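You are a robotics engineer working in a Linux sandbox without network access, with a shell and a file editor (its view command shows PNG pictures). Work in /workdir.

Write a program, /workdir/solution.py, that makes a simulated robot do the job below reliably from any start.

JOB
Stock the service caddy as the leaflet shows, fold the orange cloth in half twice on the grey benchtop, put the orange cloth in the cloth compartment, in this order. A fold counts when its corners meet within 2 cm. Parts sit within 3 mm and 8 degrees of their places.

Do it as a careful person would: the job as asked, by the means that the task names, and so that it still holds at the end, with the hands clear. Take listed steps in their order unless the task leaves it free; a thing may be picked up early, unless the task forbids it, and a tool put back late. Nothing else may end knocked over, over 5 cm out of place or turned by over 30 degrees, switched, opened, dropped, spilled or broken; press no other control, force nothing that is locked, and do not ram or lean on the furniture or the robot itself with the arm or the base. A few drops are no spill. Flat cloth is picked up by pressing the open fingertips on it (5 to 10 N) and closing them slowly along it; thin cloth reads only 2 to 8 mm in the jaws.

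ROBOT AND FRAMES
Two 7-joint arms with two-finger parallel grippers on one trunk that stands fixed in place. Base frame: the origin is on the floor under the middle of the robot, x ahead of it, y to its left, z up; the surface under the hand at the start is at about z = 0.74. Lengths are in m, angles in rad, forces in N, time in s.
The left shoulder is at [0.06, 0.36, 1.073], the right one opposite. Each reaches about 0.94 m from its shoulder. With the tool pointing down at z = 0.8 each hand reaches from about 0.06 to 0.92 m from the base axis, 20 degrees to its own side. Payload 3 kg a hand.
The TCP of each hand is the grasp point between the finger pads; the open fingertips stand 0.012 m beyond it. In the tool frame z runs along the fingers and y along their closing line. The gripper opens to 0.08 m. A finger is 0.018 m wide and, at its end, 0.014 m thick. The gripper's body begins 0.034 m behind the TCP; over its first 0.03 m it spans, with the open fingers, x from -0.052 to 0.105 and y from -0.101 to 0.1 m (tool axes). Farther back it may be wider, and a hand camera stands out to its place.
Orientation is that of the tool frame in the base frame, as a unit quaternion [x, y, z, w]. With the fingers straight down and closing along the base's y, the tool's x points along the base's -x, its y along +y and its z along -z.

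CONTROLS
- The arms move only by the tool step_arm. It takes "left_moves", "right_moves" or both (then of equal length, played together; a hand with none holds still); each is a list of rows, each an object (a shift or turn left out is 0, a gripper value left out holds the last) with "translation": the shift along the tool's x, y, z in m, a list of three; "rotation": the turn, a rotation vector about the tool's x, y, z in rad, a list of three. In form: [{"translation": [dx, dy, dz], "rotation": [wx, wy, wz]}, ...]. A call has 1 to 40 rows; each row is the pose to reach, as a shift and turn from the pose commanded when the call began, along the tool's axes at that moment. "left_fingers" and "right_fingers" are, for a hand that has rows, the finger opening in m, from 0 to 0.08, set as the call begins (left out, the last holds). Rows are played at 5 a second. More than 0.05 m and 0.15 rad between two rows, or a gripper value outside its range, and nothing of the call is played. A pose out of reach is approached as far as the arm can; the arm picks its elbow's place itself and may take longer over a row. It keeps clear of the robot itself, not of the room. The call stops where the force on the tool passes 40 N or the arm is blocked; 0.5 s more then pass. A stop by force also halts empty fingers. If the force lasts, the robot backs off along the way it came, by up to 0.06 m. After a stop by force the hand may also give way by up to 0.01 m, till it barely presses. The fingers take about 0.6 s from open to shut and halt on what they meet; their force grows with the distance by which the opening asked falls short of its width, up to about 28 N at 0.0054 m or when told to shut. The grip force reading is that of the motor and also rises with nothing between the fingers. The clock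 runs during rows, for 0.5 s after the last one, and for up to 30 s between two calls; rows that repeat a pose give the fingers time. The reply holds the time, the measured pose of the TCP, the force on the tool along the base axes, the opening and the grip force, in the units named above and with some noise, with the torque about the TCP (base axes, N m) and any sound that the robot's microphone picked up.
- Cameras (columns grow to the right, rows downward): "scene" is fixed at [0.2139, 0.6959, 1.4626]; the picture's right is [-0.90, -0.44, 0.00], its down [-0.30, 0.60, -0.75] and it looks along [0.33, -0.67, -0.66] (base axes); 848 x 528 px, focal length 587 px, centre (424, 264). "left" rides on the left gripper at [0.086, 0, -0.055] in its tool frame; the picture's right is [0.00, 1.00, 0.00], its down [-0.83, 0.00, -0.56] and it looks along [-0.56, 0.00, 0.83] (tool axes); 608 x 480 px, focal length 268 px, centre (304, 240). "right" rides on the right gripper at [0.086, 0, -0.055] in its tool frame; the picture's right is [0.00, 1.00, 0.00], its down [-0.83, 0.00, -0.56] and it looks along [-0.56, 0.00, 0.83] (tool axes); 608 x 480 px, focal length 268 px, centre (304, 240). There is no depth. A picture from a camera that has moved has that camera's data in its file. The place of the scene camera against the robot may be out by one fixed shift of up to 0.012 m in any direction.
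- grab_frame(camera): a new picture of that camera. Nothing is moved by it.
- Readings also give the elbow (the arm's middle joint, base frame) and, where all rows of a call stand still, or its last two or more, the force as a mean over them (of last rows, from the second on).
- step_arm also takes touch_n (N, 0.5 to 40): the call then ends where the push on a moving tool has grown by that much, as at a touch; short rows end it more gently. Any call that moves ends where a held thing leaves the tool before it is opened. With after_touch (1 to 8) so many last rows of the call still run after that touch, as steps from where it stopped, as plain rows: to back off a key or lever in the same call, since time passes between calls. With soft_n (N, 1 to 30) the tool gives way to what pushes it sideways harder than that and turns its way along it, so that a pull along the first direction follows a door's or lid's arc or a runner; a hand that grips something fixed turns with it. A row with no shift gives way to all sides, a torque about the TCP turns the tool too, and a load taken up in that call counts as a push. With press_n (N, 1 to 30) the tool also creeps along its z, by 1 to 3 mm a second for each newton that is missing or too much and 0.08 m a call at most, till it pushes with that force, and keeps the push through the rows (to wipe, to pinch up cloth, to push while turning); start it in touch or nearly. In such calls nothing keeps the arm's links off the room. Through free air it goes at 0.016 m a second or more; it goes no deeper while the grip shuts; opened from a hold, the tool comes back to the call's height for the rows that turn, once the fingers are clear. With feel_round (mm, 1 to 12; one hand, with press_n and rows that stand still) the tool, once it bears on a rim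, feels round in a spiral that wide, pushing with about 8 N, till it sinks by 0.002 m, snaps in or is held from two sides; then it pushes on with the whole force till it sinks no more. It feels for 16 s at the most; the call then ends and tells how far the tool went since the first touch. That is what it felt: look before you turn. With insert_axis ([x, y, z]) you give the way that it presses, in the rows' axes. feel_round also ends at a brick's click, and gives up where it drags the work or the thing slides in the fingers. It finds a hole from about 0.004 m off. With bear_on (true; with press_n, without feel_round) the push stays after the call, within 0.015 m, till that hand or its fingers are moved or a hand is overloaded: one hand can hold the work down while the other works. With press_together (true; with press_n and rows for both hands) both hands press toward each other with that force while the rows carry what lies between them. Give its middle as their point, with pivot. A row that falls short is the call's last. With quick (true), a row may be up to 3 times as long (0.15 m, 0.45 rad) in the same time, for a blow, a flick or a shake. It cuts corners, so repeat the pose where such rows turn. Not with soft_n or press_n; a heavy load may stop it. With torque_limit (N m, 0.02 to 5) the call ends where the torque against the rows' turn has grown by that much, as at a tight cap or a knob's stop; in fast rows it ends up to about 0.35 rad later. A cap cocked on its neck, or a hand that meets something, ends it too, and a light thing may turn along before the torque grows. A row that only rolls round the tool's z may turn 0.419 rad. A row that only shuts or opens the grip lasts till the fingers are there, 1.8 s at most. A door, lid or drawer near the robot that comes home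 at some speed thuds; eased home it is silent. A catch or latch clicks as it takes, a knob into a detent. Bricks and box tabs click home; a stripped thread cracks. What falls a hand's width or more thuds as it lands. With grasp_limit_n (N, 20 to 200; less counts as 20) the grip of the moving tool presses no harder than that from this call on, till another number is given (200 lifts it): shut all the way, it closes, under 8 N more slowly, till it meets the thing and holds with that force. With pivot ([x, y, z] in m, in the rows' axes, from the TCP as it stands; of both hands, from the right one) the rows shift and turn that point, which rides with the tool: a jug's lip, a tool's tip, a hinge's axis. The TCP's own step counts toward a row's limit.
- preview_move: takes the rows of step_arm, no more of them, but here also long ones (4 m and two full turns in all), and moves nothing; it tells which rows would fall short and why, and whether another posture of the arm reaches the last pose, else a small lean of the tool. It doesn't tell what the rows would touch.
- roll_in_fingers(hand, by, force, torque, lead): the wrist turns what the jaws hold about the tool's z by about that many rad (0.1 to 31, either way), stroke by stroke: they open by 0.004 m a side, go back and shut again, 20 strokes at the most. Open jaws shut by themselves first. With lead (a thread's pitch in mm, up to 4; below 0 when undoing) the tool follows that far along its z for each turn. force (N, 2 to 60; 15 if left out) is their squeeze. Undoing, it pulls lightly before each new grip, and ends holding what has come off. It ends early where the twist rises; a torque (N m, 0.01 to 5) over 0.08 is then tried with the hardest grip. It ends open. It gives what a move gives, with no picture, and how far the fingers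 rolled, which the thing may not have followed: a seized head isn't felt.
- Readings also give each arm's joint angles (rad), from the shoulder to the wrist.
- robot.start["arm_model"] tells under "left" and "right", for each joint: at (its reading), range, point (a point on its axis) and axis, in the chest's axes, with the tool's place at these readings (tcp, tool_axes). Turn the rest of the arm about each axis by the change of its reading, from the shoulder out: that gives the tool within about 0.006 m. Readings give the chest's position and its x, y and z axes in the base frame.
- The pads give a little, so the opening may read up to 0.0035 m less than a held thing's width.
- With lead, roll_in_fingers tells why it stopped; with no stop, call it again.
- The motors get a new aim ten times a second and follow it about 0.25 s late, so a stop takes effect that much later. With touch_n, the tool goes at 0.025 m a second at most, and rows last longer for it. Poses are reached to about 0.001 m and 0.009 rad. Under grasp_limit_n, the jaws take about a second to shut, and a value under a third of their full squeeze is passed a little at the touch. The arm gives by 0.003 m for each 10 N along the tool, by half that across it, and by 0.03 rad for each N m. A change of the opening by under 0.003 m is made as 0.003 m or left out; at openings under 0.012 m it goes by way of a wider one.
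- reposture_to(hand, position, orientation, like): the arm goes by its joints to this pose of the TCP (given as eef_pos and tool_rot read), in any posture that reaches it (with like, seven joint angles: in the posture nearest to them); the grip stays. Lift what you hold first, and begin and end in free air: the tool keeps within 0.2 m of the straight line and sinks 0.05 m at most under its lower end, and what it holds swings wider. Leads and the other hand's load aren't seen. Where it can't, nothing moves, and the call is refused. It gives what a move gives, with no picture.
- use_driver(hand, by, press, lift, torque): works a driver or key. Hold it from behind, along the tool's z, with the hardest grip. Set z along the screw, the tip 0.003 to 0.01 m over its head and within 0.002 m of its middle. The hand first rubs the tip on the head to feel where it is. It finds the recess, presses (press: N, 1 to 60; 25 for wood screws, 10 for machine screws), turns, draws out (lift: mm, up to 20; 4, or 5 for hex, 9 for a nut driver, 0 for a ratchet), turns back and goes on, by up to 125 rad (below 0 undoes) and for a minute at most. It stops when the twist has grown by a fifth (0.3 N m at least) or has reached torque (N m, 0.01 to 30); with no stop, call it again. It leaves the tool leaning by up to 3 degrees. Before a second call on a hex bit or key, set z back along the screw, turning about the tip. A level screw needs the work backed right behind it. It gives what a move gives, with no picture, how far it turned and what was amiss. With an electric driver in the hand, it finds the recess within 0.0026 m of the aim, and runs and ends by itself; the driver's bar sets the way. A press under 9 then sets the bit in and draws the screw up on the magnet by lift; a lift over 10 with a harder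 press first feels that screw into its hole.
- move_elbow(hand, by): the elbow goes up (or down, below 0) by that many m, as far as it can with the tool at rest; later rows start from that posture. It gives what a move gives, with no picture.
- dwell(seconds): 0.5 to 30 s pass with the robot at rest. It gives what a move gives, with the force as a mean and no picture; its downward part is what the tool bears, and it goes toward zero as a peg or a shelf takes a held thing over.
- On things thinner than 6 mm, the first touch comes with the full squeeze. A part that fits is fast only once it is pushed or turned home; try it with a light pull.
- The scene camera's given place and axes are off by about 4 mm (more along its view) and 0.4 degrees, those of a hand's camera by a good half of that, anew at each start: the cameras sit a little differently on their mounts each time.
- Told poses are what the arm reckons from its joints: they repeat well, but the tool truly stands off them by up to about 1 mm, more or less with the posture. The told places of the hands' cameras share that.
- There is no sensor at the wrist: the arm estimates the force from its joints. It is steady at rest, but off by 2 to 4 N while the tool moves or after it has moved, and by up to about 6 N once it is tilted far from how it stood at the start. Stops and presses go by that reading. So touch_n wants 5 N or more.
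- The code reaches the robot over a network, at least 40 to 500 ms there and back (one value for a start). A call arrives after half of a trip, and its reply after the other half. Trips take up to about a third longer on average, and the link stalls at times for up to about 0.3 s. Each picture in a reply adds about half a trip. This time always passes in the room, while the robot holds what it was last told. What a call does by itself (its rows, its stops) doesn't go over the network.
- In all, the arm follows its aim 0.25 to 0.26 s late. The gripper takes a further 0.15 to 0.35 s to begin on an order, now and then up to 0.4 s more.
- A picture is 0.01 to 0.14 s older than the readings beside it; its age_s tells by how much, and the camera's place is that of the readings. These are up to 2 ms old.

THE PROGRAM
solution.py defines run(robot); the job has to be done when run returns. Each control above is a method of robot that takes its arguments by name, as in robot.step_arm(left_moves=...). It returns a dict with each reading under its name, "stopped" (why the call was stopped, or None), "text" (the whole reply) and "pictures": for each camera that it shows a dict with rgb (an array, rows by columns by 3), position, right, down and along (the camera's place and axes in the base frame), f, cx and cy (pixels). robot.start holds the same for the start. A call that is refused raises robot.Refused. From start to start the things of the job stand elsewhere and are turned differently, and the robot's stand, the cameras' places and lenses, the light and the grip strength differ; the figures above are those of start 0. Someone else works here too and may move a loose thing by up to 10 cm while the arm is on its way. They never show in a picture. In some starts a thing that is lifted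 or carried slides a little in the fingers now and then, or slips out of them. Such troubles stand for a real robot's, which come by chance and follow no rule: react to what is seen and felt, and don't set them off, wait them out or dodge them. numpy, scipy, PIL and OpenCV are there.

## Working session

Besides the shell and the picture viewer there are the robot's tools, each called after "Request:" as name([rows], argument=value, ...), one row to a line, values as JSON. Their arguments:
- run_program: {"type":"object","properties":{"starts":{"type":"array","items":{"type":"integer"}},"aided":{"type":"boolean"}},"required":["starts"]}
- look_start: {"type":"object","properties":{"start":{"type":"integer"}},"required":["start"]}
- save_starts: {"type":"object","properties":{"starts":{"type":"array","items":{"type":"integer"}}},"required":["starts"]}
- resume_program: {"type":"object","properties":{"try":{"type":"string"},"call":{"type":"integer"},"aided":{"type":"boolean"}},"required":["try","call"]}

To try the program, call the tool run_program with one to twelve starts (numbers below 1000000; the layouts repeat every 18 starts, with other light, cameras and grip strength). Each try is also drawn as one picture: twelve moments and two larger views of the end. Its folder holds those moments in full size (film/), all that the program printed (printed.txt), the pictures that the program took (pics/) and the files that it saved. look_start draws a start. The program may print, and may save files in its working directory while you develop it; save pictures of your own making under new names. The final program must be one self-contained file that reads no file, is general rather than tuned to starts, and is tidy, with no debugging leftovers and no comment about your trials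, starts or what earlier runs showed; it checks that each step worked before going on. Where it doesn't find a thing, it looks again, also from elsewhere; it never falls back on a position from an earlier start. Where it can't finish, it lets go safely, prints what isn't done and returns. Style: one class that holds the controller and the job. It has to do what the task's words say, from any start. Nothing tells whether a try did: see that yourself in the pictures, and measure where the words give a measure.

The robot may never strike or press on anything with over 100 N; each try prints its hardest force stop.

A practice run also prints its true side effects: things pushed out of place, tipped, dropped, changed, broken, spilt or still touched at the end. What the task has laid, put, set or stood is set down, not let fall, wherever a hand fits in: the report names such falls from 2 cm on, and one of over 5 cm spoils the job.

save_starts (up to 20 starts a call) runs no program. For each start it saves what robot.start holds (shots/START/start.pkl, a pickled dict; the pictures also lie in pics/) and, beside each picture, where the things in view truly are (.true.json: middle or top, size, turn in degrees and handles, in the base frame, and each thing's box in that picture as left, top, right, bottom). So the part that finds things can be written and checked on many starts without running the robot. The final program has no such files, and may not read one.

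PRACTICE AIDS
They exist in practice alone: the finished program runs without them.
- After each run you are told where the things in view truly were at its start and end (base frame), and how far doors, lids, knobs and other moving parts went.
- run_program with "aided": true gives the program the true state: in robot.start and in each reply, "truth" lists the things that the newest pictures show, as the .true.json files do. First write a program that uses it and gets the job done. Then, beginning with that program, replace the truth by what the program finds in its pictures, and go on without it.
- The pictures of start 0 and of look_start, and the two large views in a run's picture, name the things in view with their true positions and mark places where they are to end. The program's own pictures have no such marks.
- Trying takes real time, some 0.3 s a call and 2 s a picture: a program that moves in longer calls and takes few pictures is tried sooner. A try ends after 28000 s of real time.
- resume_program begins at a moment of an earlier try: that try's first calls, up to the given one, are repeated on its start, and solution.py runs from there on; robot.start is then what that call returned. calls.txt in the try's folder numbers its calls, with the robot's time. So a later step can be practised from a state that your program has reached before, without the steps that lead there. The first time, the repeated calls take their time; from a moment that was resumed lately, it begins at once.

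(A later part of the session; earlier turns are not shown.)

View /tmp/a.png

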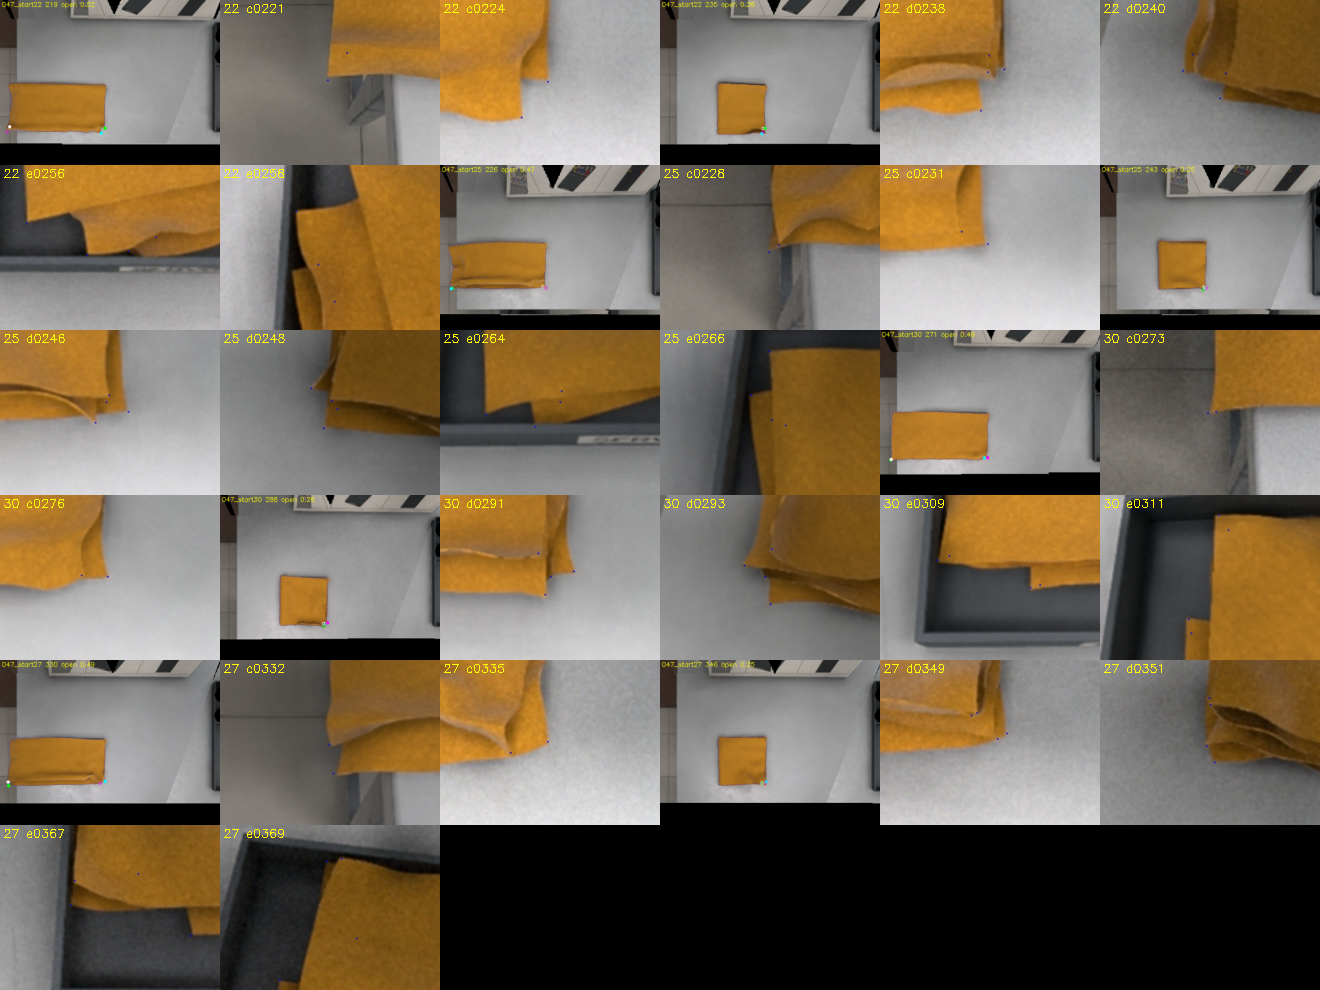

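```bash
cd /workdir; sed -n '/^ 260 .*PLAN/,/^ 274 /p' runs/047_start18/log.txt | cut -c1-260 | grep -v -E 'abreast|edge_'; echo; grep -h -A1 "step\|touch_n': 7" runs/047_*/log.txt | grep "touch_n': 7" | sed -E 's/.* l\[[^]]*\] w([0-9.]+) F\[[^,]*, ([^,]*),[^]]*\] r\[[^]]*\] w([0-9.]+) F\[[^,]*, ([^,]*),.*touch_n.: 7\} ?(.{0,12}).*/\2,\4\5/' | sed 's/STOP changed//; s/STOP the hel/X/' | tr -d ' ' | tr '\n' ' ' | cut -c1-1500; echo; grep -h -B2 "hang.*-> False" runs/047_*/log.txt | grep '  \. ' | cut -c1-230 | head -3;  grep -h  "STOP the arm\|out of reach\|STOP the held" runs/047_*/log.txt | cut -c1-200 | tail -22
```

```text
 260  573.9 PLAN {kind=edge holds=(([0.5379, 0.0515], -0.0609), ([0.6174, -0.1288], 2.1986)) hands=(left, right)}
 261  580.3   . 22r l[0.5361, 0.0516, 0.7824] w0.04 F[-0.1, -1.1, -0.2] r[0.6178, -0.1287, 0.783] w0.0394 F[1.7, -1.5, -0.6] {'left_fingers': 0.04, 'right_fingers': 0.04}  
 262  582.3   . 6r l[0.5388, 0.0514, 0.7555] w0.04 F[-0.3, -0.7, -0.6] {'touch_n': 10}  
 263  583.6   . 3r l[0.5392, 0.0512, 0.7538] w0.04 F[-2.8, 0.7, 7.9] {'press_n': 6.5, 'left_fingers': 0.04}  
 264  589.6   . 2r l[0.5398, 0.0503, 0.754] w0.0026 F[-0.3, 0.6, 6.8] {'press_n': 6.5, 'left_fingers': 0.0}  
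 265  591.5   . 6r r[0.6179, -0.1287, 0.754] w0.0394 F[0.4, -1.8, 0.4] {'touch_n': 10}  
 266  592.9   . 3r r[0.6181, -0.1287, 0.7535] w0.0397 F[-1.9, -1.3, 6.4] {'press_n': 6.5, 'right_fingers': 0.04}  
 267  594.6   . 2r r[0.6189, -0.129, 0.7535] w0.0022 F[-0.1, -2.6, 8.0] {'press_n': 6.5, 'right_fingers': 0.0}  
 267  594.6 pinch {left:[0.5379, 0.0515, 0.7519, -0.4536, -0.0, 0.0], right:[0.6174, -0.1288, 0.7519, 2.1986, -0.2, 0.0]} -> True OC [[0.572, 0.222, 0.749], [0.51, 0.056, 0.751], [0.634, -0.15, 0.743], [0.595, 0.068, 0.74]] 
 268  601.1   . 28r l[0.5023, 0.1225, 1.0688] w0.0016 F[-0.7, 0.1, -0.9] r[0.4996, -0.0662, 1.0671] w0.0022 F[2.0, -2.1, -0.1]   
 268  601.1 hang (left, right) [0.6078, 0.0478] [0.5001, 0.0273] 0.3200 -> True OC [[0.493, 0.175, 0.806], [0.475, 0.148, 1.049], [0.505, -0.089, 1.052], [0.486, -0.101, 0.832]] 
 269  603.8   . 20r l[0.5009, 0.1695, 1.0701] w0.0 F[0.3, -0.2, -1.6] r[0.4995, -0.1147, 1.0691] w0.0022 F[1.7, -2.2, -1.0] {'touch_n': 7} STOP the held thing left the tool; the commanded  
 269  603.8 #s274
 270  609.1   . 22r l[0.4504, 0.1643, 0.8719] w0.0 F[-1.3, 0.3, -1.7] r[0.4503, -0.1105, 0.872] w0.0022 F[0.3, -2.4, -1.0]   
 271  611.3   . 7r l[0.4802, 0.1641, 0.7916] w0.0 F[-0.8, -1.5, -1.5] r[0.4797, -0.1103, 0.7919] w0.0022 F[-0.3, -0.5, 0.0]   
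 272  613.2   . 4r l[0.4803, 0.1642, 0.7917] w0.04 F[-0.4, -1.7, -1.4] r[0.4797, -0.1103, 0.7918] w0.04 F[0.0, -0.4, -0.3] {'left_fingers': 0.04, 'right_fingers': 0.04}  
 273  615.4   . 5r l[0.4799, 0.2441, 0.9115] w0.04 F[-2.5, -0.5, 1.0] r[0.4795, -0.1897, 0.9124] w0.04 F[0.8, -1.1, -1.0]   
 273  615.4 release (left, right) -> None OC [[0.405, -0.17, 0.001], [0.312, -0.106, 0.0], [0.244, 0.054, 0.008], [0.331, -0.157, 0.033]] 
 273  615.4 comb [0.6078, 0.0478] 0.0273 0.0100 -> None  
 273  615.4 lay_out [0.6078, 0.0478] -> False  
 273  615.4 open_cloth arr(462, 2) (stocking, right, combing, combing, right, combing) -> mishap  
 274  619.1   . 15r l[0.5493, 0.2053, 1.0229] w0.04 F[-1.2, 0.6, -0.4] r[0.5503, -0.1157, 1.022] w0.04 F[0.1, -4.0, 0.0] {'left_fingers': 0.04, 'right_fingers': 0.04}  

-1.8,-0.4 -3.6,2.0 -1.8,0.1 -0.2,-2.2X -1.8,-0.2 -7.4,4.1 -2.7,1.9 -2.6,-0.4 -4.5,2.3 -5.4,3.5 -1.0,-1.1 -8.6,4.7 -5.2,3.9 -7.3,3.5 -5.5,5.7 -1.0,3.3 -2.7,3.9 -0.1,1.2 -2.4,1.7 -4.4,4.8 -0.6,1.5 -4.7,6.4 -3.8,5.1 -1.7,3.9 -0.9,1.3 0.5,0.2 -1.1,0.3X -3.2,3.6 -2.9,4.2 -0.6,1.1 0.2,0.4 -0.1,-0.6 -3.9,3.1 0.0,-0.6 -2.8,2.5 -2.3,4.0 0.2,-0.1 -4.0,5.4 -0.8,1.7 1.1,0.9 -3.0,4.1 -4.1,6.1 -1.6,2.7 0.0,1.9 -2.2,3.3 -1.8,2.3 -0.9,0.9 -0.2,0.5 -4.7,5.3 1.0,-0.5 0.7,1.5 -0.1,-0.1 1.1,0.6 -1.3,2.3 -4.2,6.7 0.2,3.4 -1.7,5.7 0.1,3.0 0.8,2.1 -0.8,1.6 -0.7,2.3X -4.5,5.4 -1.7,1.6X -4.4,6.1 -2.0,5.3 -1.0,0.9 -2.5,2.3 -2.2,1.0 -2.8,4.4 -3.4,3.4 -3.8,5.6 -1.4,1.8 0.5,1.8 -3.7,3.4 1.1,-0.7 -2.9,1.5 -0.3,0.3 -4.1,3.0 -4.6,4.4 -4.2,4.1 -3.6,5.5 -4.9,5.9 -5.4,4.1 -4.1,4.9 -3.5,4.5 -3.1,4.3 -5.7,5.3 -5.1,5.7 -1.2,3.6 -3.4,3.3 -0.1,1.4 0.4,0.4 -2.1,2.5 -4.8,5.3 -2.8,3.2 -3.4,4.3 -2.7,4.3 -2.8,5.6 0.2,2.4 -4.8,4.3 -2.6,3.3 -3.0,2.6 -2.8,4.1 -4.3,2.9 -4.2,3.6 -3.2,2.5 -1.5,1.2 -3.1,2.5 -1.3,1.9 -2.4,2.7 -2.8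,3.1 -2.4,2.0 -3.4,3.4 1.2,-0.5X -0.7,2.3 -2.5,3.6 -0.3,2.5 -4.9,4.2 -1.5,1.7 0.7,0.0 -1.5,1.7 

 329  733.5   . 5r l[0.5516, 0.2177, 0.9127] w0.0401 F[-0.4, -0.5, -0.9] r[0.5527, -0.1635, 0.9123] w0.0401 F[-0.3, -2.8, -2.1]   
 349  716.7   . 5r l[0.4029, 0.1869, 0.913] w0.0402 F[0.1, 1.5, -0.2] r[0.4029, -0.1885, 0.9129] w0.04 F[1.8, 0.0, -1.1]   
 363  786.6   . 5r l[0.4514, 0.1878, 0.9128] w0.04 F[1.0, -0.5, 1.7] r[0.4525, -0.1909, 0.9131] w0.0403 F[0.4, 1.1, -0.9]   
 269  603.8   . 20r l[0.5009, 0.1695, 1.0701] w0.0 F[0.3, -0.2, -1.6] r[0.4995, -0.1147, 1.0691] w0.0022 F[1.7, -2.2, -1.0] {'touch_n': 7} STOP the held thing left the tool; the commanded  
 254  503.9   . 23r l[0.448, 0.1349, 1.0708] w0.0022 F[-1.2, -1.1, 2.2] r[0.4472, -0.1342, 1.0708] w0.0008 F[-0.9, 0.3, 0.1] {'touch_n': 7} STOP the held thing left the tool; the commanded  
  50   90.9   . 17r l[0.4031, 0.0276, 0.8724] w0.0 F[-2.0, -0.1, -1.2]  STOP the held thing left the tool; the commanded  
 102  202.4   . 21r r[0.5517, -0.0593, 0.8819] w0.0 F[0.0, 0.1, -0.3]  STOP the held thing left the tool; the commanded  ['heard:thud']
 338  743.2   . 14r l[0.4987, 0.3291, 1.0721] w0.002 F[-0.7, -0.7, -1.2] r[0.4967, 0.0176, 1.0706] w0.0005 F[1.2, 2.3, -0.1] {'touch_n': 7} STOP the held thing left the tool; the commanded  
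 382  858.4   . 13r l[0.4981, 0.3352, 1.0721] w0.0022 F[0.0, -1.7, -0.7] r[0.4981, 0.0106, 1.0721] w0.0 F[1.3, 1.6, 0.5] {'touch_n': 7} STOP the held thing left the tool; the commanded  
 303  626.5   . 2r r[0.3831, 0.0547, 0.7789] w0.0 F[0.0, 0.8, 0.8]  STOP the held thing left the tool; the commanded  
 196  394.6   . 16r l[0.3988, 0.0806, 1.0695] w0.0024 F[0.7, 1.2, -0.8] r[0.399, -0.173, 1.0697] w0.0 F[1.3, -0.5, 0.3] {'touch_n': 7} STOP the held thing left the tool; the commanded  
 415  936.1   . 28r l[0.4047, 0.0499, 0.7901] w0.0003 F[0.5, 0.3, -0.5] r[0.3458, -0.1402, 0.7898] w0.0015 F[-2.5, 0.6, -1.4]  STOP the held thing left the tool; the commanded  
```

```bash
cd /workdir; wc -l src/*.py dev/*.py; cat src/a_head.py
```

```text
   100 src/a_head.py
   239 src/b_geom.py
   381 src/c_see.py
   266 src/d_ctrl.py
   472 src/e_parts.py
   422 src/f_cloth.py
    12 src/z_run.py
    46 dev/base.py
    42 dev/c1.py
    39 dev/cl.py
    27 dev/cs.py
    14 dev/dm.py
    16 dev/draw.py
    35 dev/ev.py
    63 dev/full.py
    18 dev/g1.py
    64 dev/g2.py
    16 dev/g3.py
    88 dev/harness.py
    16 dev/held.py
    16 dev/hg.py
     8 dev/hs.py
  1892 dev/job.py
    10 dev/lf.py
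    13 dev/mont.py
     7 dev/pairs.py
    15 dev/pick.py
    18 dev/seat.py
    15 dev/show.py
    13 dev/stops.py
    30 dev/sum.py
    12 dev/t1.py
    36 dev/t2.py
    34 dev/t3.py
    14 dev/t4.py
     8 dev/t5.py
    31 dev/t6.py
    23 dev/t7.py
    31 dev/x1.py
    32 dev/x2.py
    69 dev/x3.py
   140 dev/x4.py
    19 dev/x5.py
  4862 total
"""Stock the service caddy, fold the orange cloth twice and lay it into the cloth compartment.

A tool pose is (x, y, z, yaw, pitch, roll) in the base frame. With all angles 0 the fingers
point down and close along y, and the hand camera is on the robot's side. A positive pitch
leans the fingertips away from the camera. The place of a thing is a 4 x 4 matrix.
"""
import itertools
import math
from types import SimpleNamespace as Bag

import cv2
import numpy as np
from scipy.ndimage import gaussian_filter1d, minimum_filter1d
from scipy.optimize import least_squares
from scipy.spatial.distance import cdist
from scipy.spatial.transform import Rotation

HANDS = ("left", "right")
OTHER = {"left": "right", "right": "left"}
SIDE = {"left": 1.0, "right": -1.0}
SHOULDER = {"left": np.array([0.06, 0.36, 1.073]), "right": np.array([0.06, -0.36, 1.073])}
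UP = np.array([0.0, 0.0, 1.0])
FINGERTIP = 0.012
ELBOW_ROOM = 0.03  # the least gap between the two arms
RIGHTING = 0.44  # the pitch at which a fallen part is taken, so that a quarter turn stands it up

BENCH_HEIGHT = 0.74
BENCH_SIZE = (0.58, 0.835)
WALL = 0.303  # from the middle of the bench
LEAFLET_WIDTH, LEAFLET_DEPTH = 0.42, 0.193
LEAFLET_FOOT, LEAFLET_TOP = (0.0, 0.003), (0.153, 0.265)  # (depth, height) of the sheet's edges
CADDY_SIZE = (0.316, 0.2, 0.024)
CADDY_FLOOR, SOCKET_RIM, SOCKET_WALL = 0.004, 0.0205, 0.0036
COMPARTMENT_MIDDLE, COMPARTMENT_SIZE = (-0.059, 0.0), 0.19
CLOTH_SIDE = 0.283
HEM_INSET = 0.014  # how far from its edges the cloth is pinched
PINCH = 0.04  # the opening with which the fingertips are set on it
CLOTH_PRESS = 6.5
JUT = 0.023  # how far the folded cloth's left end is to stand over the bench's edge, to be clamped there
CLAMP_GAP = 0.004  # between the bench's edge and the fingertips that clamp it
TUNE = Bag(side=0.014, flap=0.0, lack=0.009, tol=0.02, share=0.6, slack=0.005)
# The fingertips' courses as (distance, height) or (distance, height, roll).
DRAW_OUT = ((0.055, 0.36), (0.13, 0.32), (0.3, 0.17), (0.43, 0.03), (0.46, 0.006))  # from where a tip hangs
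HANGING = (0.15, 0.32)  # this and the next three from the bench's near edge, a third number being a pitch
COMB = ((-0.025, 0.32), (-0.025, 0.23), (0.01, 0.185), (0.05, 0.14), (0.1, 0.12))
HALF_LAY = ((0.24, 0.14), (0.23, 0.12), (0.2, 0.11, -0.1), (0.16, 0.09, -0.25), (0.16, 0.09, -0.25))
LAY_SHORT = ((0.21, 0.08), (0.21, 0.04), (0.195, 0.008))
FOLD_BACK = ((0.05, 0.065), (0.025, 0.035), (0.012, 0.016), (0.007, 0.005), (0.007, 0.005))  # before the hem that trails
TURN_OVER = ((0.11, 0.105, 0), (0.06, 0.065, 0.1), (0.03, 0.04, 0.2), (0.012, 0.022, 0.3),
             (0.012, 0.022, 0.3))  # before the place of the clamped end
PEEL = ((0, 0.015), (0.02, 0.05), (0.06, 0.1), (0.09, 0.135), (0.1, 0.16), (0.1, 0.16))  # from the square's fold
STOW = ((0.24, 0.1, 0.1), (0.15, 0.07, 0.2), (0.03, 0.055, 0.3), (-0.03, 0.04, 0.3), (-0.052, 0.02, 0.3),
        (-0.05, 0.014, 0.22))  # before the middle of the compartment

LID = 0.010  # tubes and pots have a darker lid; boxes have their label in the upper half
LABEL_FREE = 0.55  # the share of a part's picture that its label leaves to its colour at the least
# Hue (degrees), its tolerance and the least saturation, with the benchtop taken as grey.
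COLOURS = {
    "red": (2, 9, 0.40), "brown": (20, 8, 0.28), "orange": (35, 12, 0.42), "yellow": (46.5, 6, 0.45),
    "green": (138, 30, 0.22), "blue": (220, 18, 0.35), "purple": (265, 18, 0.26),
}


def solid(colour, size, bottom, top, bevel=0.0007):
    """An upright prism with blunt edges: a cylinder for one size (diameter), a box for two."""
    def ring(inset):
        if len(size) == 1:
            turn = np.linspace(0, 2 * math.pi, 24, endpoint=False)
            return np.c_[np.cos(turn), np.sin(turn)] * (size[0] / 2 - inset)
        return np.array([[1, 1], [-1, 1], [-1, -1], [1, -1]]) * (np.array(size) / 2 - inset - bevel / 2)

    levels = ((bevel, bottom), (0, bottom + bevel), (0, top - bevel), (bevel, top))
    points = np.vstack([np.c_[ring(inset), np.full(len(ring(0)), z)] for inset, z in levels])
    return Bag(colour=colour, round=len(size) == 1, size=np.resize(size, 2), ring=ring(0),
               bottom=bottom, top=top, points=points)


def part(name, socket, hold, *solids):
    """A part, its socket's place in the caddy and the height at which it is held."""
    body, key = solids[0], next(s for s in solids if s.colour != "white")
    return Bag(name=name, socket=socket, hold=hold, solids=solids, body=body, key=key, round=body.round,
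               bottle=body.round and len(solids) > 1, size=body.size,
               height=solids[-1].top, points=np.vstack([s.points for s in solids]))


# The leaflet's steps, in their order.
PARTS = (
    part("white cleaner bottle", (0.128, 0.0702), 0.050,
         solid("white", [0.028], 0, 0.0613), solid("red", [0.0156], 0.0613, 0.072)),
    part("black battery pack", (0.128, 0.0234), 0.048,
         solid("black", [0.016, 0.030], 0, 0.056), solid("white", [0.007, 0.011], 0.056, 0.0593)),
    part("green screw tube", (0.128, -0.0234), 0.046, solid("green", [0.0218], 0, 0.058)),
    part("brown oil bottle", (0.128, -0.0702), 0.043,
         solid("brown", [0.025], 0, 0.0495), solid("white", [0.0124], 0.0495, 0.060)),
    part("yellow grease pot", (0.066, 0.0702), 0.036, solid("yellow", [0.0309], 0, 0.040)),
    part("purple fuse box", (0.066, 0.0234), 0.037, solid("purple", [0.018, 0.024], 0, 0.040)),
    part("blue servo tester", (0.066, -0.0234), 0.041,
         solid("blue", [0.017, 0.032], 0, 0.046), solid("black", [0.0097], 0.046, 0.0544)),
    part("red horn box", (0.066, -0.0702), 0.037, solid("red", [0.024, 0.028], 0, 0.042)),
)
```

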